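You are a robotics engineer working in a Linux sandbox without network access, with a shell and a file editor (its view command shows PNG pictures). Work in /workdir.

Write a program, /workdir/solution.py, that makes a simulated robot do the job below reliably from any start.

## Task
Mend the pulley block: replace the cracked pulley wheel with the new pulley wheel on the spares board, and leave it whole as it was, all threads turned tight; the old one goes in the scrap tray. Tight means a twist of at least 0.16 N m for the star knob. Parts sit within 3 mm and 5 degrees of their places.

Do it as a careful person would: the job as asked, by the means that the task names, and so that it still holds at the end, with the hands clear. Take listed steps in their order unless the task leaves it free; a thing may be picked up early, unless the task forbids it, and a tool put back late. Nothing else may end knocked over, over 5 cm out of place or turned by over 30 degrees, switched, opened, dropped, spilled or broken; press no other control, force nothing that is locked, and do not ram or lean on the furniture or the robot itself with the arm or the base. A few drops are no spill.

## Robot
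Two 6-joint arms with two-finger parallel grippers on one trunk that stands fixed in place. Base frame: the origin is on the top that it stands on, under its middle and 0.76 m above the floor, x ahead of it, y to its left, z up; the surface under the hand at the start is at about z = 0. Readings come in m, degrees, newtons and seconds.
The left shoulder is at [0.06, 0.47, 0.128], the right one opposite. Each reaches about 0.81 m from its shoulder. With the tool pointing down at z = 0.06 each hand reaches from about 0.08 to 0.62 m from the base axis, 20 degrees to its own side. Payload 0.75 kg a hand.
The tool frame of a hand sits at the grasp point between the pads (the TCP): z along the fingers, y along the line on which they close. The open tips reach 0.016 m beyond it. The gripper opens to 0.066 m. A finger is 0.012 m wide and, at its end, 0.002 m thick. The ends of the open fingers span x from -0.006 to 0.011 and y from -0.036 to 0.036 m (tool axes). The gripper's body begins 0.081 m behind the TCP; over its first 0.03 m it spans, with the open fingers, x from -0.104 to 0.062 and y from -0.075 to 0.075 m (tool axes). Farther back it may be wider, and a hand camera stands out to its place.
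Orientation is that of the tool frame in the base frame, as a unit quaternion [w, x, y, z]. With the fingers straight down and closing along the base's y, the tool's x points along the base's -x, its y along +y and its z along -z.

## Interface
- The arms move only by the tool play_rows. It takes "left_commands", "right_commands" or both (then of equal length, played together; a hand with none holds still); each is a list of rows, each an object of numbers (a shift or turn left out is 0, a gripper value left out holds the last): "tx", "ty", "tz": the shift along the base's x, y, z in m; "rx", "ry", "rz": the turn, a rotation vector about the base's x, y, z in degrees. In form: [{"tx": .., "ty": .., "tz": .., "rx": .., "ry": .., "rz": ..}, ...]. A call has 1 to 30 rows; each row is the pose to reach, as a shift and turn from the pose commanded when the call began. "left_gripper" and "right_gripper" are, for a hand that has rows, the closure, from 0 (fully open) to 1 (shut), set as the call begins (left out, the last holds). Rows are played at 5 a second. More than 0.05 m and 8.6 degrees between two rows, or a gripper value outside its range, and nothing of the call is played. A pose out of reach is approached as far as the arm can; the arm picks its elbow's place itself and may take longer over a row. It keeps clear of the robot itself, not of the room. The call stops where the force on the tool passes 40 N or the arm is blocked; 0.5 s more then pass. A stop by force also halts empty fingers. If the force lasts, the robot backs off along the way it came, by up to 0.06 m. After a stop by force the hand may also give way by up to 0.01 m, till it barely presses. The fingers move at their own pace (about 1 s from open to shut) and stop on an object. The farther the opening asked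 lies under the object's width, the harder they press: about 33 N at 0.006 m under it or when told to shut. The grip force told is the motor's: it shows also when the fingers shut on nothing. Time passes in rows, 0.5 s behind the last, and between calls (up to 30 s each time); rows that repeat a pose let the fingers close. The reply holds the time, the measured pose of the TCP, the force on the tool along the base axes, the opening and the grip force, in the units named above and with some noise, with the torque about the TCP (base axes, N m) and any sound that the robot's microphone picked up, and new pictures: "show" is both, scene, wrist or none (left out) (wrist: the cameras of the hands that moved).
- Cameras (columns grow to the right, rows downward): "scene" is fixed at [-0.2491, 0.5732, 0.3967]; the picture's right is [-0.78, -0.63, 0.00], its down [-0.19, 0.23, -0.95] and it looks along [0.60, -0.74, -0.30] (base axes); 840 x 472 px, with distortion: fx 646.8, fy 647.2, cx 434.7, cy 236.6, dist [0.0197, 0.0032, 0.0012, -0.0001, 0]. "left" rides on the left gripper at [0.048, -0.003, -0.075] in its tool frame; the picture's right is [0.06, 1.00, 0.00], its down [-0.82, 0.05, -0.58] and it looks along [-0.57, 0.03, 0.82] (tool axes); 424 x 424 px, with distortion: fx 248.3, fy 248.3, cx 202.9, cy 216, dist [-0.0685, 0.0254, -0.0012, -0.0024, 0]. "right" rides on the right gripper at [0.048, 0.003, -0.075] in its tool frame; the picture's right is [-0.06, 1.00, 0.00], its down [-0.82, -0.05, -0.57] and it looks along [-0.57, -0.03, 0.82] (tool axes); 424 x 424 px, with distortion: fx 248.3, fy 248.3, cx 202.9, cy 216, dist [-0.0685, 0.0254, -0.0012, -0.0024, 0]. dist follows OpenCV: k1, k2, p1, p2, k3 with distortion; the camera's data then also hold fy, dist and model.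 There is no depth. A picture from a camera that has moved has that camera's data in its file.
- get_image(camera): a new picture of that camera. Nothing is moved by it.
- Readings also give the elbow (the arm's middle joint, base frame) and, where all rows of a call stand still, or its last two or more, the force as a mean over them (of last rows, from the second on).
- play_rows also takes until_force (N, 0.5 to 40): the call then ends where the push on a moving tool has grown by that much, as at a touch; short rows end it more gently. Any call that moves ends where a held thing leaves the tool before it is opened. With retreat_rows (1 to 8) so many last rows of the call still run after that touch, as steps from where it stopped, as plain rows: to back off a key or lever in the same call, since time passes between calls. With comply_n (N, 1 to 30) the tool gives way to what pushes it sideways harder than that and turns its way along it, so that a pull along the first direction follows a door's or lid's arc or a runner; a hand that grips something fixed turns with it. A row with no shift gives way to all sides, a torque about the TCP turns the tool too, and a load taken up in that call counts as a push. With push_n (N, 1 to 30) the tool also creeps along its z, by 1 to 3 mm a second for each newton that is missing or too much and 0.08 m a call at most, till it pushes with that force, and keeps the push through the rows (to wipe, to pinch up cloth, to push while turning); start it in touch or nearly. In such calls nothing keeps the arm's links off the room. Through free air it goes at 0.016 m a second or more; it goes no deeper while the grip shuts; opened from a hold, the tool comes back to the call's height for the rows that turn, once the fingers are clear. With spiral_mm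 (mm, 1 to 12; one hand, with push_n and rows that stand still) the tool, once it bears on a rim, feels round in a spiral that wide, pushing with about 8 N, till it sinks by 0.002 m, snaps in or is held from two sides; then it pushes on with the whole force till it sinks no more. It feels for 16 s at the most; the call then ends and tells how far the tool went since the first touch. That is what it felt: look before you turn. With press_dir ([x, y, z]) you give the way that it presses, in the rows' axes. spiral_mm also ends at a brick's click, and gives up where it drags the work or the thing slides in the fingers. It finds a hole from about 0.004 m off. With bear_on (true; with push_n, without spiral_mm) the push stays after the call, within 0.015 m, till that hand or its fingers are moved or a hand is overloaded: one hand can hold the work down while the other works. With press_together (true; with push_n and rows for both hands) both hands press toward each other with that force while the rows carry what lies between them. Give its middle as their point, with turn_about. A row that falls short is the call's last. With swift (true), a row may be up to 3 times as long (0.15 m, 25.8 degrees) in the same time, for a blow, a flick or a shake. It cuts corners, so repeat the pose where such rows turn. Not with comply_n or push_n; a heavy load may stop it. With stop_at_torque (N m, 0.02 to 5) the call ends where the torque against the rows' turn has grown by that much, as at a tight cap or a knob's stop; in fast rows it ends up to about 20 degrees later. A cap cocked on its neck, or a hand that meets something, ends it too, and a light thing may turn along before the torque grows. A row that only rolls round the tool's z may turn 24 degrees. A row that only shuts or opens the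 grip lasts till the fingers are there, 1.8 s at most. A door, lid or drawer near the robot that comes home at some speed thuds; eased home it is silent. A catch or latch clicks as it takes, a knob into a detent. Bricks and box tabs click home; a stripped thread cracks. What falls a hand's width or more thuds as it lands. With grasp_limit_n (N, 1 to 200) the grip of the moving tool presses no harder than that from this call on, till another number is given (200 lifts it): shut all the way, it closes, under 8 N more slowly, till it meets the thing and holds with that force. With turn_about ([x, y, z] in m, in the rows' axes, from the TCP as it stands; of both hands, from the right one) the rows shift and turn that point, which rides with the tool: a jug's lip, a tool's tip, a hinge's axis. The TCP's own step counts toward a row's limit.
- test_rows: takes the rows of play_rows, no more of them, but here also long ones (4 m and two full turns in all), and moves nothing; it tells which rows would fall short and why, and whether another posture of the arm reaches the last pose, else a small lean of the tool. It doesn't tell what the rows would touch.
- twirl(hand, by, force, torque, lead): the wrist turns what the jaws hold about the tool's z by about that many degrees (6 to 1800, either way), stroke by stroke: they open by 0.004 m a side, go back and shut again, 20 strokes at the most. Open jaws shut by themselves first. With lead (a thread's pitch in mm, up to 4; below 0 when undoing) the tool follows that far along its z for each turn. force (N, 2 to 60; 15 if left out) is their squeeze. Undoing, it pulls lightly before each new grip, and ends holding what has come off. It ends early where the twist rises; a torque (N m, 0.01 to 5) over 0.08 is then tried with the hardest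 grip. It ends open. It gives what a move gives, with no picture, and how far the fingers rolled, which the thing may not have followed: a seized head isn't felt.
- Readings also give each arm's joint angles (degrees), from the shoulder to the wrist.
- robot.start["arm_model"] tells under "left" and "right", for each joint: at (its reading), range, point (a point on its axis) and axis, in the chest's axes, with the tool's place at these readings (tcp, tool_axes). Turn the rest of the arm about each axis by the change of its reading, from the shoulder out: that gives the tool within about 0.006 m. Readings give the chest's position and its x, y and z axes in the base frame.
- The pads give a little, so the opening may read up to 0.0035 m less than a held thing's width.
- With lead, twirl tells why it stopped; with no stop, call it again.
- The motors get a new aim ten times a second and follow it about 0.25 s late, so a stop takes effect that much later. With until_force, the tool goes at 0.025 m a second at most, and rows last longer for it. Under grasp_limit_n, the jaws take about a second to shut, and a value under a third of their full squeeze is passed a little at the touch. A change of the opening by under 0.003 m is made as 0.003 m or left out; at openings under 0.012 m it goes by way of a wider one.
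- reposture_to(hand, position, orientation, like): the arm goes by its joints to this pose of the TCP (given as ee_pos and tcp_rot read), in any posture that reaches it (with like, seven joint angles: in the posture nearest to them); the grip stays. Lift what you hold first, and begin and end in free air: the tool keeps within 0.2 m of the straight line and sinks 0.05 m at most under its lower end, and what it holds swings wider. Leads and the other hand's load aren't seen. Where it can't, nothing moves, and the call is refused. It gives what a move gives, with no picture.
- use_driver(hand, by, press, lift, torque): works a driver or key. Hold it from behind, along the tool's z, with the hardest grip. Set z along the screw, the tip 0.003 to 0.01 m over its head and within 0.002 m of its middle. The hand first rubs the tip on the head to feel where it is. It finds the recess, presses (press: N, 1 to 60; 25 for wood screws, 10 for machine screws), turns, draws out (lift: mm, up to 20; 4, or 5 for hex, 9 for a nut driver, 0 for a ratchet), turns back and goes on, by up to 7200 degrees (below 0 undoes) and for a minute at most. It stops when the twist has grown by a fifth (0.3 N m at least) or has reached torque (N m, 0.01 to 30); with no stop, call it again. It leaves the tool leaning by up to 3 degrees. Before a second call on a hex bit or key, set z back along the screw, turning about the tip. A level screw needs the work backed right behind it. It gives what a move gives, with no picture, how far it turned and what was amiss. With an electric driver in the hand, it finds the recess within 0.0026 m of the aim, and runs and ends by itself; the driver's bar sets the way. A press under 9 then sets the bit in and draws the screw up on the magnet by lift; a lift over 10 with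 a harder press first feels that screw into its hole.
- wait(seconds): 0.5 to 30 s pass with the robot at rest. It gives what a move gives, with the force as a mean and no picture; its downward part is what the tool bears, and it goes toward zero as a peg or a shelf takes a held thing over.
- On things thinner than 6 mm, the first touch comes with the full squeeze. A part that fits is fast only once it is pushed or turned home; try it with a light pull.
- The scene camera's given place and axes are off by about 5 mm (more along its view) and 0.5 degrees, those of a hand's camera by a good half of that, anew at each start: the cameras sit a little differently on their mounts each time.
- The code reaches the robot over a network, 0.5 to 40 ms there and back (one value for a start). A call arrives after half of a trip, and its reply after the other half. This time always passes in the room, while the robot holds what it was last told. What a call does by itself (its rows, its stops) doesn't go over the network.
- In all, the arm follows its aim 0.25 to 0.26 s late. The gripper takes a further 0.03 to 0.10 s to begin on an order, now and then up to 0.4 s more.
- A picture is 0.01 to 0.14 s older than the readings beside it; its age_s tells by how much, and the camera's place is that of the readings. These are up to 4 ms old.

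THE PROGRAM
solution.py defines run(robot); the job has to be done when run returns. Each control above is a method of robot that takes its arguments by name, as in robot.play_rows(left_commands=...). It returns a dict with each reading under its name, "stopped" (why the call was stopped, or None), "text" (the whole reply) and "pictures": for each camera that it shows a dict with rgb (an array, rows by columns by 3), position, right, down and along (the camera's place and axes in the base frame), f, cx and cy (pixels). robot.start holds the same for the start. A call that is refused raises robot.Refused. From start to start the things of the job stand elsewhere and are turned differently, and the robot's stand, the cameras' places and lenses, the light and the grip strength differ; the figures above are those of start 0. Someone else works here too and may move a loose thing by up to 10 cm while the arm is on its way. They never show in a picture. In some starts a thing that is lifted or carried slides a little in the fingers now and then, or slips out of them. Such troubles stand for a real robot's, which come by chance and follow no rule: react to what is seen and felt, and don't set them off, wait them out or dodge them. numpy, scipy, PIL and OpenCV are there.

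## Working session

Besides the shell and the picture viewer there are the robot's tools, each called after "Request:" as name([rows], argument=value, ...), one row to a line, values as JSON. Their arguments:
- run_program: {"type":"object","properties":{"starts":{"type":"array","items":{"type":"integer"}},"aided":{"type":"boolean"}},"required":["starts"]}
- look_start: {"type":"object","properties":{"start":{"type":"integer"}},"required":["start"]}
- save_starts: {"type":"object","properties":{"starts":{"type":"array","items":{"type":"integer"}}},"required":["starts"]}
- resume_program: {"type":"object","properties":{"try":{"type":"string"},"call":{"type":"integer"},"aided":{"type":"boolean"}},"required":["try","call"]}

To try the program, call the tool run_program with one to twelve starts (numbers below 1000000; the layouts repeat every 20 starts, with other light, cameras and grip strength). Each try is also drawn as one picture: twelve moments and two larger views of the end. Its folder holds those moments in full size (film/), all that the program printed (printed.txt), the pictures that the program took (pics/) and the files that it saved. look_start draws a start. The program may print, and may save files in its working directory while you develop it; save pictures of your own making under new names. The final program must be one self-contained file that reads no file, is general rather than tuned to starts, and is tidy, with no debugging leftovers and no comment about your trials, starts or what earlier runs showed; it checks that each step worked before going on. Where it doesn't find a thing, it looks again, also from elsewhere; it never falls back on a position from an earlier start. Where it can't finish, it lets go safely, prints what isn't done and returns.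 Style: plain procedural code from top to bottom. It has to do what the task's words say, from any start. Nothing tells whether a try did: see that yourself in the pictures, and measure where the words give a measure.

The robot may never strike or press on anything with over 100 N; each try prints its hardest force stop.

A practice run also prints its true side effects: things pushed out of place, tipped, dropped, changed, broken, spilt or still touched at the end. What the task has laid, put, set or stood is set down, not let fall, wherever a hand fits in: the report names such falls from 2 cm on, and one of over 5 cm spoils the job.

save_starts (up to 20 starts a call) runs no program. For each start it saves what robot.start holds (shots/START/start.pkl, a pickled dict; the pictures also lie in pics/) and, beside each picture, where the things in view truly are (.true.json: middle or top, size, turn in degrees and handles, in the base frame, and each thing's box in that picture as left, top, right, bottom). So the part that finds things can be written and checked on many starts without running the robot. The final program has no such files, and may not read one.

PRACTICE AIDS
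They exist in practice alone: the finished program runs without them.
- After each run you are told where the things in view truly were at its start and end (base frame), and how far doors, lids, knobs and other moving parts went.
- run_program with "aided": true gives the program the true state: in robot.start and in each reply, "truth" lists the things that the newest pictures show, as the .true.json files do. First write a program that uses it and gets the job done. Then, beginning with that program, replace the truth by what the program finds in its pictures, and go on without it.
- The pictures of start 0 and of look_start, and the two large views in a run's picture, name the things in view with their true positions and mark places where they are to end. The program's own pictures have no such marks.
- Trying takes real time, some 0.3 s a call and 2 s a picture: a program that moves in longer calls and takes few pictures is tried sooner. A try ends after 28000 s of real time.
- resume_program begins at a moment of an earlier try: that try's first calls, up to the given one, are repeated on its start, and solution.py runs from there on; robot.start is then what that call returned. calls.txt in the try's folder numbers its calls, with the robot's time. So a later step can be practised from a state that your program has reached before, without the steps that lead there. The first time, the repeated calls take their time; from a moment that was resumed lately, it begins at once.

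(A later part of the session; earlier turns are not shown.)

```bash
cd /workdir && cat src/d_block.py src/e_parts.py src/f_bench.py
```

```text
# ---------------------------------------------------------------- the block and the calibration

# How far the arm's zeros, its bends and the camera's mount may be off.
CAL_SPREAD = np.array([1.5, 1, 1, 3, 3, 3, 0.01, 1.5, 1.5, 5, 5, 0.01, 3, 3, 3, 0.35, 0.35, 0.35])
BASE_OUTLINE = np.concatenate([edge_box(*BASE_HALF, BASE_TOP, 0.005, 0.0124, foot=0)] + [
    edge_ring(0.0049, BASE_TOP + 0.0006, 12, x, y) for x in (0.101, -0.101) for y in (0.028, -0.028)])
STACK = [box(0.082, 0.019, 0.05, 0.058)] + [
    cylinder(radius, low, high, x) for x in (STUD_X, -STUD_X) for radius, low, high in ((0.03, 0.02, 0.042),
                                                                                         (0.021, 0.06, 0.093))]


def held_body(pic):
    return [apply(true_pose(pic["q"]) @ S.held.hold, S.held.kind.body)] if S.held else []


def fit_block(pic, guess, spread, reaches):
    """Fits the dark base against the brighter bench."""
    view = pic, brightness(pic), hidden(pic, [apply(guess, body) for body in STACK] + held_body(pic))
    return fit_outline(view, BASE_OUTLINE, guess, spread, reaches, 4)


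def fit_block_freely(pic, guess):
    for reaches in ((14, 10, 6, 4), (4, 2.5, 2)):
        fit = fit_block(pic, guess, [20, 20, 8, 4, 4, 6], reaches)
        guess = fit.at
    return fit if fit.share > 0.62 and fit.good > 50 else None


def set_block(at):
    S.block = upright(apply(at, [0, 0, 0.05]) * [1, 1, 0], bearing(at))


def add_view(pic, fit):
    """Keeps a sighting of the block for the calibration."""
    cover = np.linalg.inv(fit.info + np.diag([1e2] * 3 + [1.0] * 3)) + np.diag([0.2 * MM] * 3 + [0.001] * 3) ** 2
    weight = np.linalg.cholesky(np.linalg.inv(cover)).T
    S.views.append((pic["q"], levers(pic["q"]), inv(camera_of(pic)) @ fit.at, weight))


def calibrate():
    """Fits the arm's errors, the camera's mount and the block's place to all sightings."""
    def unpack(x):
        return x[:18] * CAL_SPREAD, upright([x[18] / 100, x[19] / 100, 0], x[20])

    def misfit(x):
        cal, block = unpack(x)
        mount, out = camera_mount(cal), [x[:18]]
        for q, lever, seen, weight in S.views:
            camera = chain(q + joint_errors(lever, cal))[0] @ mount
            miss = weight @ gap(inv(camera @ seen) @ block, np.eye(4))
            out.append(miss / (1 + miss @ miss / 25) ** 0.25)
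        if S.finger_view is not None:
            out.append(inv(mount @ S.finger_view)[:3, 3] / (0.3 * MM))
        return np.concatenate(out)

    start = np.r_[S.cal / CAL_SPREAD, S.block[:2, 3] * 100, bearing(S.block)]
    S.cal, S.block = unpack(least_squares(misfit, start, method="lm", max_nfev=200, ftol=1e-4).x)


def fit_fingers(pics):
    """Where the open fingers stand in the camera's view tells how the camera sits on the hand."""
    pad = [0, np.mean([pic["opening"] for pic in pics]) / 2, 0]
    lines = [([7.5, 0, 16], [0.5, 0, 16], 8, [0, 0, 1]), ([-1.4, 0, 11.8], [-8.7, 0, -32], 16, [-1, 0, 0]),
             ([10, 3.4, 11.8], [10, 25, -5.5], 16, [0, 0.6, 0.8])]
    outline = np.concatenate([edge_line(np.array(a) * MM + pad, np.array(b) * MM + pad, count, side)
                              for a, b, count, side in lines])
    outline = np.r_[outline, outline * [1, -1, 1, 1, -1, 1, 1, -1, 1, 1]]
    image = np.percentile([brightness(pic) for pic in pics], 80, axis=0).astype(np.float32)
    view = pics[0], image, np.zeros(image.shape, np.uint8)
    fit = fit_outline(view, outline, true_pose(pics[0]["q"]), [8, 8, 8, 0.05, 0.05, 0.05], (24, 12, 6, 3, 2), 8)
    if fit.share > 0.6:
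        S.finger_view = inv(camera_of(pics[0])) @ fit.at


def spot_block(pic):
    """Two red knobs a stud's distance apart, with the base's outline under them."""
    rgb = smooth(pic)
    red = (rgb[..., 0] - rgb[..., 1:].max(2)) / (rgb[..., 0] + 25) > 0.36
    knobs, fits = [], []
    for contour in cv2.findContours(red.astype(np.uint8), cv2.RETR_EXTERNAL, cv2.CHAIN_APPROX_NONE)[0]:
        middle, sides, _ = cv2.minAreaRect(on_plane(pic, contour[:, 0], 0.085)[:, :2].astype(np.float32))
        if 0.024 < min(sides) and max(sides) < 0.07:
            knobs.append(np.r_[middle, 0])
    for a, b in itertools.combinations(knobs, 2):
        if abs(norm(a - b) - 2 * STUD_X) < 0.022:
            away = outward((a + b) / 2)
            fits.append(fit_block_freely(pic, upright((a + b) / 2, away + wrapped(heading(a - b) - away, 180))))
    return max((fit for fit in fits if fit and tilt(fit.at) < 14), key=lambda fit: fit.good, default=None)


def look_at(point, head, height, lean=0.0):
    """A picture from that height over the bench, with the point clear above the fingers in it."""
    for head, lean in [(head, lean)] + [(outward(point), more) for more in (0, 10, 20, 30, 40)]:
        back = (height + 0.075 - point[2]) * np.tan(np.radians(12 + lean)) - 0.048 + 0.075 * np.sin(np.radians(lean))
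        target = pose(pointing_down(head, lean), np.r_[point[:2] - back * yaw(head)[:2, 0], height])
        if reachable(target):
            travel(target)
            break
    return look()


def find_block():
    for x, y, head in ((0.26, -0.16, 90), (0.26, -0.28, 90), (0.28, -0.04, 80), (0.3, -0.2, 20), (0.22, -0.36, 60)):
        pic = look_at(np.array([x, y, 0]), head, 0.27)
        fit = spot_block(pic)
        if fit:
            set_block(fit.at)
            add_view(pic, fit)
            calibrate()
            return
    raise Trouble("the pulley block was not found")


def survey_block():
    """Looks at the block from many sides, and so learns where the hand truly is."""
    pics = []
    axis, away = bearing(S.block), outward(S.block[:3, 3])
    views = [(axis, 0, 0.2, 0), (axis, -0.03, 0.15, 14), (away + 65, 0, 0.17, 0), (away + 120, 0, 0.16, -10),
             (away + 30, 0, 0.16, -12), (away - 40, 0, 0.18, 12), (away - 90, 0, 0.15, 0), (away - 140, 0, 0.17, 0),
             (away - 70, 0, 0.23, -8), (axis, 0.06, 0.135, 0), (axis, -0.05, 0.135, 0)]
    for head, along, height, lean in views:
        pic = look_at(apply(S.block, [along, 0, 0.03]), head, height, lean)
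        pics.append(pic)
        fit = fit_block_freely(pic, S.block) or spot_block(pic)
        if fit:
            add_view(pic, fit)
            calibrate()
    if len(S.views) < 7:
        raise Trouble("the pulley block could not be measured")
    fit_fingers(pics)
    calibrate()
    return pics


# ---------------------------------------------------------------- the parts and how they are found

def knob_outline():
    out = ring(1.0, 0.0, count=60)
    angle = 6 * np.arctan2(out[:, 1], out[:, 0])[:, None]
    radius = 0.0182 - 0.00173 * np.cos(angle)
    along = np.cross(UP, out) * radius + out * 0.0104 * np.sin(angle)
    along /= np.linalg.norm(along, axis=1)[:, None]
    return np.r_[edges(out * radius + 0.0235 * UP, along, np.cross(along, UP), 0.0135), edge_ring(0.00405, 0.0255, 16)]


def kind_of(name, outline, face, tint, width, height, half=0.0, period=0, pad=0.003, step=0.0015):
    """face: points on the top. tint: their least and most green and blue to red, with the bench's as 1.
    half: how much farther it reaches along x than across. period: the turn after which it looks the same
    (0 if round). pad: where it lies along the tool's x when held. step: the grid on which it is sought."""
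    body = box(half + width / 2, width / 2, 0, height) if half else cylinder(width / 2 + MM, 0, height)
    return types.SimpleNamespace(name=name, outline=outline, face=face, tint=np.array(tint), width=width,
                                 height=height, half=half, period=period, pad=pad, step=step, body=body)


GREY, GOLD, RED, TAN = (0.9, 1.7, 1.18, 2.8), (0.6, 1.15, 0, 0.66), (0, 0.62, 0, 1), (0.8, 1.25, 0.5, 1.2)
INWARD = np.array([1, 1, 1, 1, 1, 1, -1, -1, -1, 1])  # makes an outline that of a bore
WHEEL_OUTLINE = np.r_[edge_ring(0.029, 0.0201, 40, foot=0.002), edge_ring(0.011, 0.021, 20), edge_ring(0.0083, 0.021, 16)]
KNOB = kind_of("star knob", knob_outline(), ring(0.011, 0.025, count=8), RED, 0.0392, 0.0255, period=60, pad=0)
WASHER = kind_of("washer", np.r_[edge_ring(0.0119, 0.0083, 28, foot=0.0006), edge_ring(0.012, 0.0083, 16),
                                 edge_ring(0.0055, 0.0083, 16)], ring(0.0087, 0.008, count=8), GREY, 0.0238, 0.008)
SPACER = kind_of("spacer", np.r_[edge_ring(0.0099, 0.0086, 36, foot=0.0003),
                                 edge_ring(0.0058, 0.0087, 16, foot=0.0002) * INWARD],
                 ring(0.0078, 0.009, count=8), GOLD, 0.0199, 0.009)
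PLATE = kind_of("cover plate", np.r_[edge_box(0.0803, 0.0172, 0.008, 0.005, 0.002), edge_ring(0.0057, 0.008, 16, STUD_X),
                                     edge_ring(0.0057, 0.008, 16, -STUD_X)],
                ring(1.0, 1.0, count=8) * [0.04, 0.011, 0.008], GREY, 0.0348, 0.008, 0.063, 180, step=0.002)
OLD_WHEEL = kind_of("cracked wheel", np.r_[WHEEL_OUTLINE, edge_ring(0.029, 0.0201, 20)], ring(0.024, 0.02, count=8), TAN,
                    0.0572, 0.02)
NEW_WHEEL = kind_of("new wheel", np.r_[WHEEL_OUTLINE, edge_ring(0.0131, 0.021, 20), edge_ring(0.0054, 0.021, 12)],
                    ring(0.024, 0.02, count=8), GREY, 0.0572, 0.02)
TRAY = kind_of("scrap tray", edge_box(0.0625, 0.0625, 0.032, 0.007, 0.011, foot=0), ring(0.035, 0.004, count=8), GOLD,
               0.13, 0.032, period=90, step=0.004)
BASE = kind_of("pulley block", BASE_OUTLINE, box(0.093, 0.015, BASE_TOP, BASE_TOP), GREY, 0.09, BASE_TOP, 0.07, 180,
               step=0.003)
TRAY_FLOOR = 0.004


def new_thing(kind, seat=None, at=None):
    """seat: its place on the block. at: where it was last seen off the block."""
    thing = types.SimpleNamespace(kind=kind, seat=seat, at=at, fitted=at is None, hold=None)
    S.things.append(thing)
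    return thing


def place_of(thing):
    return S.block @ thing.seat if thing.fitted else thing.at


def tint_of(rgb):
    return (rgb[..., 1:] + 3) / (rgb[..., :1] + 3)


def has_tint(kind, rgb):
    tint = tint_of(rgb) / tint_of(S.bench)
    return ((tint >= kind.tint[::2]) & (tint <= kind.tint[1::2])).all(-1)


def view_for(thing, pic, at):
    """The picture prepared for a search, with the fingers, what they hold and a stud through the thing masked."""
    top = at[2, 3] + thing.kind.height
    bodies = [] if thing is S.held else held_body(pic)
    if BASE_TOP < at[2, 3] and top < STUD_TOP:
        bodies += [apply(S.block, cylinder(0.0052, top, STUD_TOP, x)) for x in (STUD_X, -STUD_X)]
    return pic, colours(pic), hidden(pic, bodies)


def scan(kind, view, around, reach, turns, step):
    """The poses on a level grid round a given one where the picture looks most like the kind."""
    pic, image, mask = view
    rgb = smooth(pic)
    camera = camera_of(pic)
    line = np.arange(-int(reach / step), int(reach / step) + 1) * step
    middle = kind.height / 2 * UP
    middles = apply(around, middle) + np.stack(np.meshgrid(line, line, [0]), -1).reshape(-1, 3)
    outline = kind.outline[::1 + len(kind.outline) // 70]
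    found = []
    for rot in turns:
        grid = middles - rot @ middle
        pixels = project(pic, apply(inv(camera), grid[:, None] + kind.face @ rot.T))
        clear = sample(mask, pixels, fill=1) == 0
        places = grid[(has_tint(kind, sample(rgb, pixels)) & clear).sum(1) >= np.maximum(2, 0.6 * clear.sum(1))]
        if len(places):
            points = facing(outline, (camera[:3, 3] - places) @ rot)
            inner, outer = [project(pic, apply(inv(camera), places[:, None] + (points + side * outline[:, 6:9]) @ rot.T))
                            for side in (-0.6 * step, 0.6 * step)]
            clear = (sample(mask, inner, fill=1) == 0) & (sample(mask, outer, fill=1) == 0)
            change = np.linalg.norm(sample(image, outer) - sample(image, inner), axis=-1)
            score = (change / (change + 25) * clear).sum(1) / np.maximum(clear.sum(1), 0.6 * len(outline))
            found += [(score[i], pose(rot, places[i])) for i in np.argsort(-score)[:60]]
    peaks = []
    for _, at in sorted(found, key=lambda item: -item[0]):
        if len(peaks) < 4 and all(norm(apply(at, 2 * middle) - apply(other, 2 * middle)) > 1.5 * step for other in peaks):
            peaks.append(at)
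    return peaks


def turns_of(kind, around, swing, tilts=(0,)):
    """The orientations in which to try a kind: turned either way by up to swing, and tilted."""
    stride = np.degrees(1.6 * kind.step / (kind.half + kind.width / 2))
    count = int(np.ceil(min(swing, kind.period / 2) / stride))
    leans = [np.radians(angle) * axis for angle in tilts for axis in ring(1.0, 0.0, count=12 if angle else 1)]
    return [around[:3, :3] @ turn(lean) @ yaw(k * stride) for lean in leans for k in range(-count, count + 1)]


def refine(kind, view, guess, rise, lean, reaches):
    """Fits a kind near a guess, whose height (mm) and tilt (degrees) may be that far off."""
    return fit_outline(view, kind.outline, guess, [3, 3, rise, lean, lean, 6 if kind.period else 0.01], reaches)


def is_another(thing, at):
    """Whether a place is known to be that of some other part."""
    others = [other for other in S.things if other is not thing and other is not S.held and other.kind is not TRAY]
    return any(norm(place_of(other)[:3, 3] - at[:3, 3]) < 0.007 for other in others)


def find(thing, pic, around, reach, swing=12, step=None, least=0.66):
    """The pose of a thing within reach of a given one, or None if the picture doesn't show it."""
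    kind = thing.kind
    view = view_for(thing, pic, around)
    turns = turns_of(kind, around, swing)
    fits = [refine(kind, view, at, 0.5, 0.3, (4, 3, 2, 2)) for at in scan(kind, view, around, reach, turns, step or kind.step)]
    best = max((fit for fit in fits if not is_another(thing, fit.at)), key=lambda fit: fit.good, default=None)
    if best and best.share < 0.8 and kind is not TRAY:
        ray, level = camera_of(pic)[:3, 3] - best.at[:3, 3], best
        for lift in np.array([0, 0.1, 0.2]) * kind.width:
            raised = shifted(level.at, ray * lift / ray[2])
            for at in scan(kind, view, raised, 0.08 * kind.width, turns_of(kind, raised, 0, (0, 7, 14, 21)), 0.8 * kind.step):
                fit = refine(kind, view, at, 4, 6, (3, 2, 2))
                if fit.good > max(best.good, 1.2 * level.good + 3) and fit.share > 0.75:
                    best = fit
    return best.at if best and best.share > least and best.good > 0.3 * len(kind.outline) else None


def look_closely(thing, around):
    head = bearing(around) if thing.kind is PLATE else bearing(S.block)
    head = bearing(S.block) + wrapped(head - bearing(S.block), 180)
    pic = look_at(around[:3, 3], head, 0.2 if thing.kind.half or thing.kind is TRAY else CARRY + 0.01)
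    return find(thing, pic, around, 0.02, 30 if thing.kind is KNOB else 12)


def search(thing, near):
    """Seeks a thing from high up, first round a given point and then all over the bench."""
    spots = [np.array([x, y, 0]) for x in (0.14, 0.3) for y in (-0.6, -0.45, -0.3, -0.15, 0, 0.12) if x > 0.2 or -0.4 < y < -0.1]
    first = np.r_[min(near[0], 0.33), near[1], 0]
    views = [(first, 90), (first, 30)] + [(spot, 90) for spot in sorted(spots, key=lambda p: norm(p - first))]
    for point, head in views:
        pic = look_at(point, head, 0.25)
        S.pics.append(pic)
        for z in (0.0, 0.01):
            rough = find(thing, pic, pose(None, point + z * UP), 0.2, 180, 1.6 * thing.kind.step, 0.4)
            at = None if rough is None else look_closely(thing, rough)
            if at is not None:
                return at
    raise Trouble("the %s was not found" % thing.kind.name)


def locate(thing):
    """Finds a loose thing where it was last seen, or wherever it has got to."""
    at = look_closely(thing, thing.at)
    thing.at = search(thing, thing.at[:3, 3]) if at is None else at


def track_block(pic, spread):
    """Follows small moves of the block, which stands loose on the bench."""
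    reaches = (10, 7, 5, 3, 2) if spread > 2 else (4, 3, 2)
    fit = fit_block(pic, S.block, [spread, spread, 0.5, 0.2, 0.2, spread / 2], reaches)
    if fit.share > 0.75 and fit.good > (60 if spread > 2 else 20):
        set_block(fit.at)
        return True
    return False


def sight_block():
    """Measures the block's place anew, and seeks it if it has been moved."""
    for x, y, head, height in ((-0.05, 0, 0, 0.16), (-0.04, 0.07, 0, 0.2), (-0.04, -0.04, 30, 0.24), (0, 0.1, -40, 0.22)):
        travel(S.block @ pose(pointing_down(head), [x, y, height]))
        pic = look()
        if track_block(pic, 8):
            return pic
        view = pic, colours(pic), hidden(pic, held_body(pic))
        for guess in scan(BASE, view, S.block, 0.12, turns_of(BASE, S.block, 30), BASE.step):
            fit = fit_block_freely(pic, guess)
            if fit and fit.share > 0.75:
                set_block(fit.at)
                break
    raise Trouble("the pulley block was lost from sight")


def cracked_side(pics):
    """The stud whose wheel is the pale, worn one: its rim shows on both sides of the cover plate."""
    shades = []
    for x in (-STUD_X, STUD_X):
        rim = apply(S.block, [[x + a, y, 0.041] for a in (-0.008, 0, 0.008) for y in (-0.024, 0.024)])
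        seen = []
        for pic in pics:
            pixels = project(pic, apply(inv(camera_of(pic)), rim[:, None]))
            seen += list(has_tint(OLD_WHEEL, sample(smooth(pic), pixels))[sample(hidden(pic), pixels, fill=1) == 0])
        shades.append(np.mean(seen))
    if abs(shades[0] - shades[1]) < 0.15:
        raise Trouble("the cracked wheel could not be told from the sound one")
    return -STUD_X if shades[0] > shades[1] else STUD_X


# ---------------------------------------------------------------- room on the bench

CELL = 0.005
CELLS = np.stack(np.meshgrid(np.arange(-0.1, 0.6, CELL), np.arange(-0.7, 0.2, CELL), [0], indexing="ij"), -1)[:, :, 0]


def bench_seen(pic):
    """The colour of each cell of the bench in a picture, and which cells it shows."""
    points = apply(inv(camera_of(pic)), CELLS)
    pixels = project(pic, points)
    shown = (sample(hidden(pic), pixels, fill=1) == 0) & (points[..., 2] > 0.6 * np.linalg.norm(points, axis=-1))
    return sample(smooth(pic), pixels), shown


def learn_bench_colour(pics):
    band = np.abs(from_axis(CELLS, S.block, BASE.half) - 0.09) < 0.02
    S.bench = np.median(np.concatenate([rgb[shown & band] for rgb, shown in map(bench_seen, pics)]), axis=0)


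def map_bench(pics, wheel):
    """How far each cell lies from anything that is not bare bench, the block aside."""
    bare = np.zeros(CELLS.shape[:2], int)
    for rgb, shown in map(bench_seen, pics):
        alike = (np.abs(np.log(tint_of(rgb) / tint_of(S.bench))) < [0.09, 0.22]).all(-1)
        bare += shown & alike & (rgb[..., 0] > 0.35 * S.bench[0])
    bare = (bare > 0) | (from_axis(CELLS, S.block, BASE.half) < 0.085)
    bare = cv2.medianBlur(bare.astype(np.uint8), 5)
    bare[from_axis(CELLS, wheel.at, 0) < 0.1] = 0  # the spares board is as wooden as the bench
    bare[[0, -1]] = 0
    bare[:, [0, -1]] = 0
    S.room = cv2.distanceTransform(bare, cv2.DIST_L2, 5) * CELL


def clearance(points, but):
    """Level distance of points from the block's base and from all loose things but one."""
    rest = [thing for thing in S.things if thing is not but and not thing.fitted]
    gaps = [from_axis(points, thing.at, thing.kind.half) - thing.kind.width * (0.7 if thing.kind is TRAY else 0.5)
            for thing in rest]
    gaps += [from_axis(points, at, 0) - 0.03 for at in S.taken]
    return np.min(gaps + [from_axis(points, S.block, BASE.half + 0.015) - BASE_HALF[1]], axis=0)


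def free_spot(part):
    """A place near the block where a part can lie and be taken again, well away from other things."""
    kind, axis = part.kind, S.block[:3, 0]
    reach = np.linalg.norm(CELLS[..., :2] - S.points[0, :2], axis=-1)
    apart, room = np.inf, np.inf
    for along in np.linspace(-kind.half, kind.half, 5 if kind.half else 1):
        apart = np.minimum(apart, clearance(CELLS + along * axis, part))
        room = np.minimum(room, sample(S.room, (CELLS + along * axis - CELLS[0, 0])[..., 1::-1] / CELL, fill=0))
    from_studs = from_axis(CELLS, S.block, 0.08)
    allowed = (apart > kind.width / 2 + 0.026) & (room > kind.width / 2 + 0.015) & (from_studs > 0.1)
    allowed &= (reach > 0.2) & (reach < 0.52) & (np.linalg.norm(CELLS, axis=-1) > 0.16)
    cost = from_axis(CELLS, S.block, 0.03) + 3 * np.maximum(0.09 - room, 0) + np.maximum(CELLS[..., 0] - 0.28, 0)
    if not allowed.any():
        raise Trouble("there is no room on the bench for the %s" % kind.name)
    return upright(CELLS[allowed][cost[allowed].argmin()], bearing(S.block))
```

```bash
cd /workdir && cat src/g_handle.py src/h_knob.py src/z_run.py
```

```text
# ---------------------------------------------------------------- taking and putting

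def grasp_pose(part, at, head, lean=0.0):
    """The hand's pose with the part between the pads and the fingertips just over what it lies on."""
    rot = pointing_down(head, lean)
    middle = apply(at, part.kind.height / 2 * UP)
    tips = max(at[2, 3], 0) + 0.002 + 0.005 * abs(rot[2, 0])
    depth = (middle[2] - tips) / -rot[2, 2]
    return pose(rot, middle - rot @ [part.kind.pad, 0, TIP - depth])


def grasp_heading(part, wanted):
    """The heading nearest to the wanted one at which the part can be gripped with room for the fingers."""
    at, period = place_of(part), part.kind.period
    nearest = wanted + wrapped(bearing(at) - wanted, period) if period else wanted
    if part.fitted:
        return nearest
    heads = [nearest + k * (period or 30) for k in (0, 1, -1, 2, -2, 3) if abs(k * (period or 30)) <= 90]
    fingers = np.array([[0, side * (part.kind.width / 2 + 0.01), 0] for side in (1, -1)])
    return max(heads, key=lambda head: min(0.012, clearance(apply(upright(at[:3, 3], head), fingers), part).min()))


def grips(part):
    return -0.0055 < opening() - part.kind.width < 0.003


def hold(part, at):
    """Notes that the part, which was at that pose, is now in the hand."""
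    facing_hand = heading(-hand()[:3, 0]) - bearing(at)
    at = at @ pose(yaw(facing_hand - (wrapped(facing_hand, part.kind.period) if part.kind.period else 0)))
    part.hold = inv(hand()) @ at
    part.hold[1, 3] = -(part.hold[:3, :3] @ (part.kind.height / 2 * UP))[1]
    S.held, part.fitted, part.at = part, False, at


def check_hold(part):
    """Measures how the part sits in the fingers. Returns the picture."""
    pic = look()
    at = find(part, pic, hand() @ part.hold, 0.008, 6, least=0.6)
    if at is not None:
        part.hold = inv(hand()) @ at
    return pic


def wiggle_to(z):
    """Presses or pulls toward a height, circling a little wherever the part catches on the stud."""
    down = z < hand()[2, 3]
    for radius in (0, 0.001, 0.002):
        middle = at_height(aimed(), z)
        if radius:
            move(*[shifted(middle, offset) for offset in ring(radius, 0, count=6)], middle, free=False)
        else:
            creep(z)
        if hand()[2, 3] < z + 0.003 if down else not held_back() and hand()[2, 3] > z - 0.008:
            return True
    return False


def try_to_take(part, head, lean):
    kind = part.kind
    at = place_of(part)
    target = grasp_pose(part, at, head, lean)
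    over = shifted(target, (kind.height + 0.003) * UP)
    grip(kind.width + (0.007 if part.fitted and kind is WASHER else 0.016))
    travel(at_height(over, max(over[2, 3] + 0.004, STUD_TOP + TIP + 0.004 if part.fitted else 0)))
    measure_drag()
    pic = look()
    if part.fitted:
        if not track_block(pic, 1):
            return False
        at = place_of(part)
    else:
        at = find(part, pic, at, 0.01)
        if at is None:
            return False
        part.at = at
    if kind.period:
        head += wrapped(bearing(at) - head, kind.period)
    target = grasp_pose(part, at, head, lean)
    settle(shifted(target, (kind.height + 0.003) * UP))
    if creep(target[2, 3], 0.002) < kind.height / 2:
        grip(0)
        if grips(part):
            clear = STUD_TOP + 0.012 - at[2, 3] if part.fitted else 0.016
            hold(part, at)
            if wiggle_to(hand()[2, 3] + clear):
                return True
            raise Trouble("the %s is stuck" % kind.name)
        grip(kind.width + 0.014)
    creep(over[2, 3], 0.004)
    return False


def take(part, head=None, lean=0.0):
    """Takes a part off its stud or from where it lies."""
    for attempt in range(6):
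        if part.fitted:
            sight_block()
        else:
            locate(part)
        wanted = (bearing(S.block) if head is None else head) + (0, 0, 35, -35, 70, -70)[attempt]
        if try_to_take(part, grasp_heading(part, wanted), lean):
            return doubt_lag(0.3)
    raise Trouble("the %s could not be gripped" % part.kind.name)


def let_go(part):
    part.at, S.held = hand() @ part.hold, None
    grip(opening() + 0.009)
    creep(hand()[2, 3] + part.kind.height + 0.004, 0.004)
    doubt_lag(0.3)


def lower(part, target, floor):
    """Lowers a held part onto a surface at that height and lets go, unless it meets something higher."""
    lowest = min(apply(target @ part.hold, part.kind.body)[:, 2].min(), apply(target, [0, 0, TIP])[2])
    z = target[2, 3] + floor - lowest
    travel(at_height(target, z + 0.014))
    if creep(z - 0.0015, 0.002) > 0.007:
        creep(z + 0.03, 0.004)
        return False
    let_go(part)
    return True


def park(part):
    """Sets the held part down on the bench."""
    for _ in range(3):
        spot = free_spot(part)
        travel(at_height(spot @ inv(part.hold), 0.07))
        check_hold(part)
        if lower(part, spot @ inv(part.hold), 0):
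            part.at = upright(part.at[:3, 3] * [1, 1, 0], bearing(part.at))
            return locate(part)
        S.taken.append(spot)
    raise Trouble("the %s could not be set down" % part.kind.name)


def held_squarely(part):
    x, _, z = part.hold[:3, 3]
    off_pad = abs(x - part.kind.pad) > (0.0012 if part.kind is KNOB else 0.004)
    return tilt(part.hold) > 180 - (3 if part.kind is KNOB else 7) and not off_pad and abs(z - TIP) < 0.007


def take_squarely(part, head=None, lean=0.0):
    """Takes a part, and takes it anew from the flat bench if it sits askew in the fingers."""
    take(part, head, lean)
    for _ in range(3):
        check_hold(part)
        if held_squarely(part):
            return
        park(part)
        take(part)


def line_up(part, head, miss):
    """Brings the held part over its stud, as the pictures show both."""
    def over_stud(height):
        return upright(apply(S.block, np.r_[part.seat[:2, 3] + miss, STUD_TOP + height]), bearing(S.block) + head) @ inv(part.hold)

    travel(over_stud(0.012))
    if not track_block(check_hold(part), 1):
        sight_block()
        travel(over_stud(0.012))
        check_hold(part)
    return over_stud(0.004)


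def fit_on(part):
    """Slides the held part down its stud, or the plate down both, and lets go of it on its seat."""
    for miss in ([0, 0], [0, 0], [0.0015, 0], [-0.0015, 0], [0, 0.0015], [0, -0.0015]):
        target = line_up(part, 0, np.array(miss))
        settle(target)
        lead = target[2, 3] - STUD_TOP - 0.004
        seat = part.seat[2, 3]
        stages = [foot for foot in (STUD_TOP - 0.006, STUD_SHOULDER - 0.006) if foot > seat] + [seat - 0.0012]
        if all(wiggle_to(foot + lead) for foot in stages):
            let_go(part)
            part.fitted = True
            return
        wiggle_to(target[2, 3] + 0.004)
        sight_block()
    raise Trouble("the %s did not go onto its stud" % part.kind.name)


def over_tray(tray, height, lean):
    """The hand's pose over the tray's nearer half."""
    head = outward(tray.at[:3, 3])
    return pose(pointing_down(head, lean), tray.at[:3, 3] * [1, 1, 0] - 0.015 * yaw(head)[:, 0] + height * UP)


def lean_for(tray):
    return next((lean for lean in range(0, 45, 5) if reachable(over_tray(tray, CARRY, lean))), 45)


def scrap(part, tray):
    """Lays the held wheel in the tray."""
    for _ in range(4):
        travel(over_tray(tray, CARRY, lean_for(tray)))
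        at = find(tray, check_hold(part), tray.at, 0.02, least=0.55)
        if at is None:
            locate(tray)
            continue
        tray.at = at
        target = over_tray(tray, 0.03, lean_for(tray))
        target = shifted(target, (target[:3, 3] - (target @ part.hold)[:3, 3]) * [1, 1, 0])
        if lower(part, target, TRAY_FLOOR):
            part.at = pose(None, part.at[:3, 3] * [1, 1, 0] + TRAY_FLOOR * UP)
            locate(part)
            if np.abs(apply(inv(tray.at), part.at[:3, 3])[:2]).max() < 0.04:
                return
            take(part)
    raise Trouble("the cracked wheel did not get into the tray")


# ---------------------------------------------------------------- the knobs

ROLL = 150  # each stroke rolls the wrist from this angle on one side to the same on the other
TIGHT = 0.25  # twist to which a knob is tightened, N m


def grip_knob(knob, roll):
    """Grips a knob that is on its thread by two lobes, with the wrist rolled to about that angle."""
    for attempt in range(4):
        at = place_of(knob)
        grip(KNOB.width + 0.016)
        if norm(gap(shifted(at, TIP * UP), aimed())[:3]) > 0.008:
            travel(grasp_pose(knob, shifted(at, 0.03 * UP), outward(at[:3, 3]) - roll))
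            measure_drag()
        else:
            spin(S.goal[5] - roll, rate=23)
        seen = find(knob, look(), at, 0.007, 30)
        if seen is not None:
            S.block = shifted(S.block, (seen[:3, 3] - at[:3, 3]) * [1, 1, 0])
            knob.seat = upright(knob.seat[:3, 3], bearing(seen) - bearing(S.block))
            wanted = outward(seen[:3, 3]) - roll + 15 * np.sign(roll)
            target = grasp_pose(knob, place_of(knob), grasp_heading(knob, wanted))
            settle(target, 0.6 * MM)
            grip(0)
            if grips(knob):
                return
            grip(KNOB.width + 0.016)
        travel(at_height(aimed(), CARRY + 0.01))
        sight_block()
    raise Trouble("the star knob could not be gripped")


def turn_knob(knob, degrees, rate, **options):
    """Turns the gripped knob anticlockwise and follows its thread. Returns how far it went."""
    before = S.q[5]
    spin(degrees, PITCH * degrees / 360, rate, free=False, **options)
    done = before - S.q[5]
    knob.seat = shifted(knob.seat, PITCH * done / 360 * UP) @ pose(yaw(done))
    return done


def comes_off():
    """Pulls lightly at the gripped knob, and eases off again if the thread holds it."""
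    start, z = aimed()[2, 3], hand()[2, 3]
    for pull in (0.004, 0.006, 0.008, 0.01, 0.013):
        creep(z + pull, 0.002)
        if held_back():
            break
        if hand()[2, 3] > z + 0.0035:
            return True
    creep(start, 0.002)
    return False


def unscrew(knob):
    """Turns a knob off its stud and keeps it in the hand."""
    sight_block()
    for _ in range(16):
        grip_knob(knob, ROLL)
        if knob.seat[2, 3] < KNOB_FOOT + 0.1 * MM:
            turn_knob(knob, 30, 5)
        turn_knob(knob, S.goal[5] + ROLL, 20)
        at = inv(hand()) @ place_of(knob)
        if knob.seat[2, 3] > STUD_TOP - 0.003 and comes_off():
            hold(knob, hand() @ at)
            creep(hand()[2, 3] + 0.012, 0.003)
            return doubt_lag(0.3)
    raise Trouble("the star knob did not come off")


def start_thread(knob):
    """Sets the held knob on the stud's tip and turns it until the thread holds it."""
    for miss in ([0, 0], [0, 0], [0.001, 0], [-0.001, 0], [0, 0.001], [0, -0.001]):
        stud = apply(S.block, knob.seat[:3, 3])
        target = line_up(knob, outward(stud) + ROLL + 15 - bearing(S.block), np.array(miss))
        measure_drag()
        settle(target, 0.4 * MM)
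        lead = target[2, 3] - STUD_TOP - 0.004
        creep(lead + STUD_TOP - 0.003, 0.001)
        spin(S.goal[5] - ROLL - 15, -PITCH, 10, free=False, stop_at_torque=0.15)
        if S.reply["stopped"]:
            spin(S.goal[5] + ROLL + 15, PITCH, 10, free=False)
        at = inv(S.block) @ hand() @ knob.hold
        if not comes_off():
            knob.seat = upright(np.r_[knob.seat[:2, 3], at[2, 3]], bearing(at))
            knob.fitted, S.held = True, None
            return
        creep(target[2, 3] + 0.008, 0.003)
        sight_block()
    raise Trouble("the star knob did not find its thread")


def twist_felt():
    return float(S.reply["right_moment"] @ -hand()[:3, 2])


def screw_home(knob):
    """Turns a knob that is on its thread down to the washer and tightens it."""
    idle = []
    for _ in range(14):
        grip_knob(knob, -ROLL)
        near = knob.seat[2, 3] < KNOB_FOOT + 0.003
        turn_knob(knob, S.goal[5] - ROLL, 7 if near else 15, stop_at_torque=0.12)
        if not S.reply["stopped"]:
            idle.append(twist_felt())
            continue
        enough, count = TIGHT + np.median(idle or [0.08]), 0
        while S.goal[5] < ROLL + 15:
            turn_knob(knob, 0 if count else -1.5, 3)
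            count = count + 1 if twist_felt() > enough else 0
            if count == 3:
                return
    raise Trouble("the star knob did not get tight")


# ---------------------------------------------------------------- the job

def get_ready(robot):
    """Finds the block, the spare wheel and the tray."""
    start_up(robot)
    clear_left_arm()
    find_block()
    measure_friction()
    pics = survey_block()
    learn_bench_colour(pics)
    side = cracked_side(pics)
    for x in (side, -side):
        new_thing(KNOB, pose(None, [x, 0, KNOB_FOOT]))
    for x in (side, -side):
        new_thing(WASHER, pose(None, [x, 0, 0.058]))
    new_thing(PLATE, pose(None, [0, 0, 0.05]))
    new_thing(SPACER, pose(None, [side, 0, 0.041]))
    new_thing(OLD_WHEEL, pose(None, [side, 0, 0.021]))
    wheel = new_thing(NEW_WHEEL, pose(None, [side, 0, 0.021]), shifted(S.block, [0.03, -0.27, 0]))
    wheel.at = search(wheel, wheel.at[:3, 3])
    tray = new_thing(TRAY, None, shifted(S.block, [0, 0.2, 0]))
    tray.at = search(tray, tray.at[:3, 3])
    map_bench(pics + S.pics, wheel)


def take_off(part):
    if part.kind is KNOB and part.fitted:
        unscrew(part)
    else:
        take(part)
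    park(part)


def throw_out(wheel, tray):
    lean = lean_for(tray)
    take(wheel, bearing(S.block), lean)
    scrap(wheel, tray)


def put_on(part):
    if part.kind is NEW_WHEEL:
        take_squarely(part, heading(S.block[:3, 3] - part.at[:3, 3]), -10)
    else:
        take_squarely(part)
    sight_block()
    if part.kind is KNOB:
        start_thread(part)
        screw_home(part)
        grip(KNOB.width + 0.016)
        travel(at_height(aimed(), CARRY + 0.01))
    else:
        fit_on(part)


def find_dropped(part):
    """Finds a part that has left the fingers: on its stud, or wherever it has come to lie."""
    last = hand() @ part.hold
    part.at, S.held = upright(last[:3, 3] * [1, 1, 0], bearing(last)), None
    travel(at_height(aimed(), max(aimed()[2, 3], CARRY + 0.01)))
    grip(JAW)
    locate(part)


def insist(step, part, *more):
    """Does a step, and does it anew if the part slips from the fingers on the way."""
    for _ in range(5):
        try:
            return step(part, *more)
        except Slipped:
            find_dropped(part)
    raise Trouble("the %s keeps slipping" % part.kind.name)


def job(robot):
    get_ready(robot)
    *stack, old, new, tray = S.things
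    for part in stack:
        insist(take_off, part)
    insist(throw_out, old, tray)
    for part in [new] + stack[::-1]:
        insist(put_on, part)
    travel(at_height(aimed(), 0.22))
```

```bash
cd /workdir && cat my/dev.py my/full.py my/off.py my/show.py my/r.sh mk.sh; ls runs/014_start0 runs/014_start0/film | head -60
```

```text
# dev helpers, appended after the program's source
import pickle, glob, time, os, copy, functools, traceback
np.set_printoptions(precision=2,suppress=True,linewidth=200)
KINDS={k.name:k for k in (KNOB,WASHER,SPACER,PLATE,OLD_WHEEL,NEW_WHEEL,TRAY,BASE)}
class Rec:
    def __init__(s,robot): s.r=robot;s.start=robot.start;s.Refused=robot.Refused;s.log=[];s.n=0
    def __getattr__(s,name):
        f=getattr(s.r,name)
        def g(**k):
            r=f(**k);s.n+=1;s.log.append((s.n,name,k,r))
            if r.get('stopped'): print(' '*DEPTH[0],s.n,'STOPPED',r['stopped'])
            for l in r['text'].split('\n'):
                if l and not l.startswith(('left_','right_','chest','time','right joints','left joints','truth','stopped')): print(' '*DEPTH[0],s.n,'TEXT',l[:150])
            return r
        return g
def truth(name,r=None):
    t=(r or S.reply).get('truth',[]);t=t['things'] if isinstance(t,dict) else t
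    return [(x['centre'],x['yaw'],x['tilt']) for x in t if x['name']==name]
def checkpoint(tag):
    d={k:v for k,v in vars(S).items() if k not in ('robot','pics')};d['calls']=S.robot.n
    pickle.dump(d,open('ck_%s.pkl'%tag,'wb'))
def restore(robot,path):
    d=pickle.load(open('/workdir/runs/'+path,'rb'));robot.n=d.pop('calls');vars(S).update(d);S.robot=robot;S.pics=[]
    for t in S.things: t.kind=KINDS[t.kind.name]
def state():
    h=inv(S.block)@hand() if S.block is not None else hand();r=S.reply
    return 'hand %s h%.0f z%s q7 %.0f gap %.1f F%s M%s'%(np.round(h[:3,3]*1000,1),heading(-h[:3,0]),np.round(np.degrees(h[:2,2]),1),S.q[5],1000*opening(),r['right_ft_force'],r['right_moment'])
def st(tag=''): print(S.robot.n,tag,state())
def extra():
    print('   >>',[l for l in S.reply['text'].split('\n') if not l.startswith(('left','right_','chest','time','right joints'))])
def short(v):
    if isinstance(v,np.ndarray) and v.shape==(4,4): return '<%s y%.0f t%.1f>'%(np.round(v[:3,3]*1000,1),bearing(v),tilt(v))
    if isinstance(v,types.SimpleNamespace):
        if hasattr(v,'kind'): return v.kind.name
        if hasattr(v,'share'): return 'fit(%d %.2f %s)'%(v.good,v.share,short(v.at))
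        return getattr(v,'name','ns')
    if isinstance(v,dict): return 'pic'
    if isinstance(v,(float,np.floating)): return '%.4g'%v
    if isinstance(v,(list,tuple)): return '[..]'
    return str(v)
DEPTH=[0];TRUE={'star knob':'star knob','washer':'nylon washer','spacer':'brass spacer','cover plate':'cover plate','cracked wheel':'cracked pulley wheel','new wheel':'pulley wheel','scrap tray':'scrap tray'}
def trace(name,enter=False,after=None):
    f=globals()[name]
    def g(*a,**k):
        text='%s(%s)'%(name,', '.join(map(short,a)))
        if enter: print(' '*DEPTH[0]+'%d > %s'%(S.robot.n if hasattr(S,'robot') else 0,text))
        if enter=='ck' and hasattr(S,'robot'): checkpoint('%d'%S.robot.n)
        DEPTH[0]+=1
        try: r=f(*a,**k)
        finally: DEPTH[0]-=1
        if not enter or after: print(' '*DEPTH[0]+'%d %s -> %s %s'%(S.robot.n,name if enter else text,short(r),after(r,*a) if after else ''))
        return r
    globals()[name]=g
FITS=[];OUT=['done']
_refine=refine
def refine(*a):
    f=_refine(*a);FITS.append(f);return f
def after_find(r,thing,*a):
    fs=[f for f in FITS if r is not None and f.at is r] or sorted(FITS,key=lambda f:-f.good)[:1];del FITS[:]
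    out=' '.join('%d %.2f'%(f.good,f.share) for f in fs)
    t=truth(TRUE[thing.kind.name])
    if t and r is not None:
        c=apply(r,[0,0,thing.kind.height/2]);b=min(t,key=lambda x:norm(c-x[0]));out+=' true-est %s yaw %s tilt %s'%(np.round((b[0]-c)*1000,1),b[1],b[2])
    return out
def after_block(r,*a):
    t=truth('pulley bracket');return short(S.block)+(' true %s'%(t[0],) if t else '')
def setup_trace():
    for n in ('take_off','throw_out','put_on','screw_home','find_dropped'): trace(n,'ck')
    for n in ('take','park','fit_on','unscrew','start_thread','scrap','search','locate','try_to_take','sight_block','line_up','grip_knob','lower'): trace(n,True)
    trace('find',after=after_find);trace('track_block',after=after_block)
    trace('survey_block',after=lambda r:'%d views cal %s fingers %s lag %s '%(len(S.views),S.cal,S.finger_view is not None,S.lag)+after_block(r))
    trace('check_hold',after=lambda r,p:short(p.hold))
    for n in ('creep','grip','settle','turn_knob','comes_off'): trace(n,after=lambda *a:state())
    trace('free_spot');trace('cracked_side')
def run(robot):
    robot=Rec(robot);setup_trace();t=time.time()
    try: experiment(robot)
    except Exception as e: print(traceback.format_exc()[-1200:]);OUT[0]=repr(e)
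    finally:
        pickle.dump((robot.start,robot.log),open('log.pkl','wb'));print(' '*3000+'\n'+OUT[0]);print('calls',robot.n,'real %.0f'%(time.time()-t),'sim',S.reply['time_s'])
def experiment(robot): job(robot)
import glob,pickle,sys,time
for f in sorted(glob.glob('/workdir/src/[a-z]_*.py')): exec(open(f).read())
np.set_printoptions(precision=2,suppress=True,linewidth=200)
KINDS={k.name:k for k in (KNOB,WASHER,SPACER,PLATE,OLD_WHEEL,NEW_WHEEL,TRAY,BASE)}
def load(run,ck=None):
    st,log=pickle.load(open('/workdir/runs/'+run+'/log.pkl','rb'))
    f='/workdir/runs/'+run+'/ck_%s.pkl'%ck if ck else sorted(glob.glob('/workdir/runs/'+run+'/ck_*.pkl'))[0]
    vars(S).update(pickle.load(open(f,'rb')))
    for t in getattr(S,'things',[]): t.kind=KINDS[t.kind.name]
    P={n:dict(r['pictures']['right'],q=read_joints(r),opening=r['right_finger_gap'],reply=r) for n,_,_,r in log if 'right' in r.get('pictures',{})}
    return P,log
class Replay:
    def __init__(s,st,log): s.start=st;s.log=log;s.n=0;s.Refused=KeyError
    def __getattr__(s,name):
        def g(**k):
            s.n+=1;return s.log[s.n-1][3]
        return g
def replay_start(run):
    st,log=pickle.load(open('/workdir/runs/'+run+'/log.pkl','rb'))
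    start_up(Replay(st,log));clear_left_arm();find_block();measure_friction();pics=survey_block();learn_bench_colour(pics)
    P={n:dict(r['pictures']['right'],q=read_joints(r),opening=r['right_finger_gap'],reply=r) for n,_,_,r in log if 'right' in r.get('pictures',{})}
    return P,log
def truth(name,r):
    t=r.get('truth',[]);t=t['things'] if isinstance(t,dict) else t
    return [(x['centre'],x['yaw'],x['tilt']) for x in t if x['name']==name]
def crop(pic,mid,half=60,sc=3,pts=(),pts2=(),text=''):
    x,y=int(mid[0])-half,int(mid[1])-half
    im=cv2.warpAffine(pic['rgb'][...,::-1].copy(),np.array([[sc,0,-x*sc],[0,sc,-y*sc]],float),(int(2*half*sc),int(2*half*sc)),flags=cv2.INTER_CUBIC)
    for P,c in ((pts,(0,255,0)),(pts2,(255,0,255))):
        for p in P: cv2.circle(im,(int(round((p[0]-x)*sc)),int(round((p[1]-y)*sc))),1,c,-1)
    cv2.putText(im,text,(3,14),0,.45,(0,255,255),1)
    return im
def outline_px(kind,pic,at):
    seen=inv(camera_of(pic))@at;return project(pic,apply(seen,facing(kind.outline,inv(seen)[:3,3])))
def tile(kind,pic,at,text='',size=300,gamma=1):
    px=outline_px(kind,pic,at);h=min(200,max(24,np.ptp(px,axis=0).max()*.62))
    if gamma!=1: pic=dict(pic,rgb=((pic['rgb']/255)**gamma*255).astype('u1'))
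    return cv2.resize(crop(pic,px.mean(0),int(h),size/2/int(h),px,text=text),(size,size))
def sheet(ims,cols,name='/workdir/my/z.png'):
    ims=list(ims)
    while len(ims)%cols: ims.append(ims[0]*0)
    cv2.imwrite(name,np.vstack([np.hstack(ims[i:i+cols]) for i in range(0,len(ims),cols)]))
import sys,pickle,cv2,numpy as np
# show.py RUN cols crop(x0,y0,x1,y1|full) scale call...
st,log=pickle.load(open('runs/'+sys.argv[1]+'/log.pkl','rb'))
cols=int(sys.argv[2]);c=[0,0,424,424] if sys.argv[3]=='full' else list(map(int,sys.argv[3].split(',')));sc=float(sys.argv[4])
P={n:r['pictures']['right']['rgb'] for n,_,_,r in log if 'right' in r.get('pictures',{})}
ns=[]
for a in sys.argv[5:]:
    if '-' in a: lo,hi=map(int,a.split('-'));ns+=[n for n in P if lo<=n<=hi]
    else: ns.append(min(P,key=lambda n:abs(n-int(a))))
ims=[]
for n in ns:
    im=cv2.resize(P[n][c[1]:c[3],c[0]:c[2],::-1],None,fx=sc,fy=sc,interpolation=cv2.INTER_CUBIC if sc>1 else cv2.INTER_AREA).copy();cv2.putText(im,str(n),(4,16),0,.55,(0,255,255),1);ims.append(im)
while len(ims)%cols: ims.append(ims[0]*0)
cv2.imwrite('my/z.png',np.vstack([np.hstack(ims[i:i+cols]) for i in range(0,len(ims),cols)]))
#!/bin/sh
# r.sh RUN CALL : dev build that resumes the job at a checkpoint
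cd /workdir; cat > my/res.py <<F
def experiment(robot):
    restore(robot,'$1/ck_$2.pkl');S.drag=getattr(S,'drag',7.5)
    *stack, old, new, tray = S.things
    steps=[(take_off,p) for p in stack]+[(throw_out,old,tray)]+[(put_on,p) for p in [new]+stack[::-1]]
    for a in steps[$3:]: insist(*a)
    travel(at_height(aimed(), 0.22))
F
./mk.sh my/res.py
#!/bin/sh
# mk.sh EXPERIMENT.py : dev build
cd /workdir; cat src/[a-z]_*.py my/dev.py $1 > solution.py; python3 -m py_compile solution.py
runs/014_start0:
calls.txt
ck_113.pkl
ck_192.pkl
ck_213.pkl
ck_232.pkl
ck_252.pkl
ck_273.pkl
ck_294.pkl
ck_338.pkl
ck_364.pkl
ck_37.pkl
ck_389.pkl
ck_397.pkl
film
film.png
log.pkl
pics
printed.txt
solution.py

runs/014_start0/film:
00_0s.png
01_36s.png
02_82s.png
03_112s.png
04_166s.png
05_236s.png
06_334s.png
07_464s.png
08_637s.png
09_746s.png
10_878s.png
11_988s.png
```

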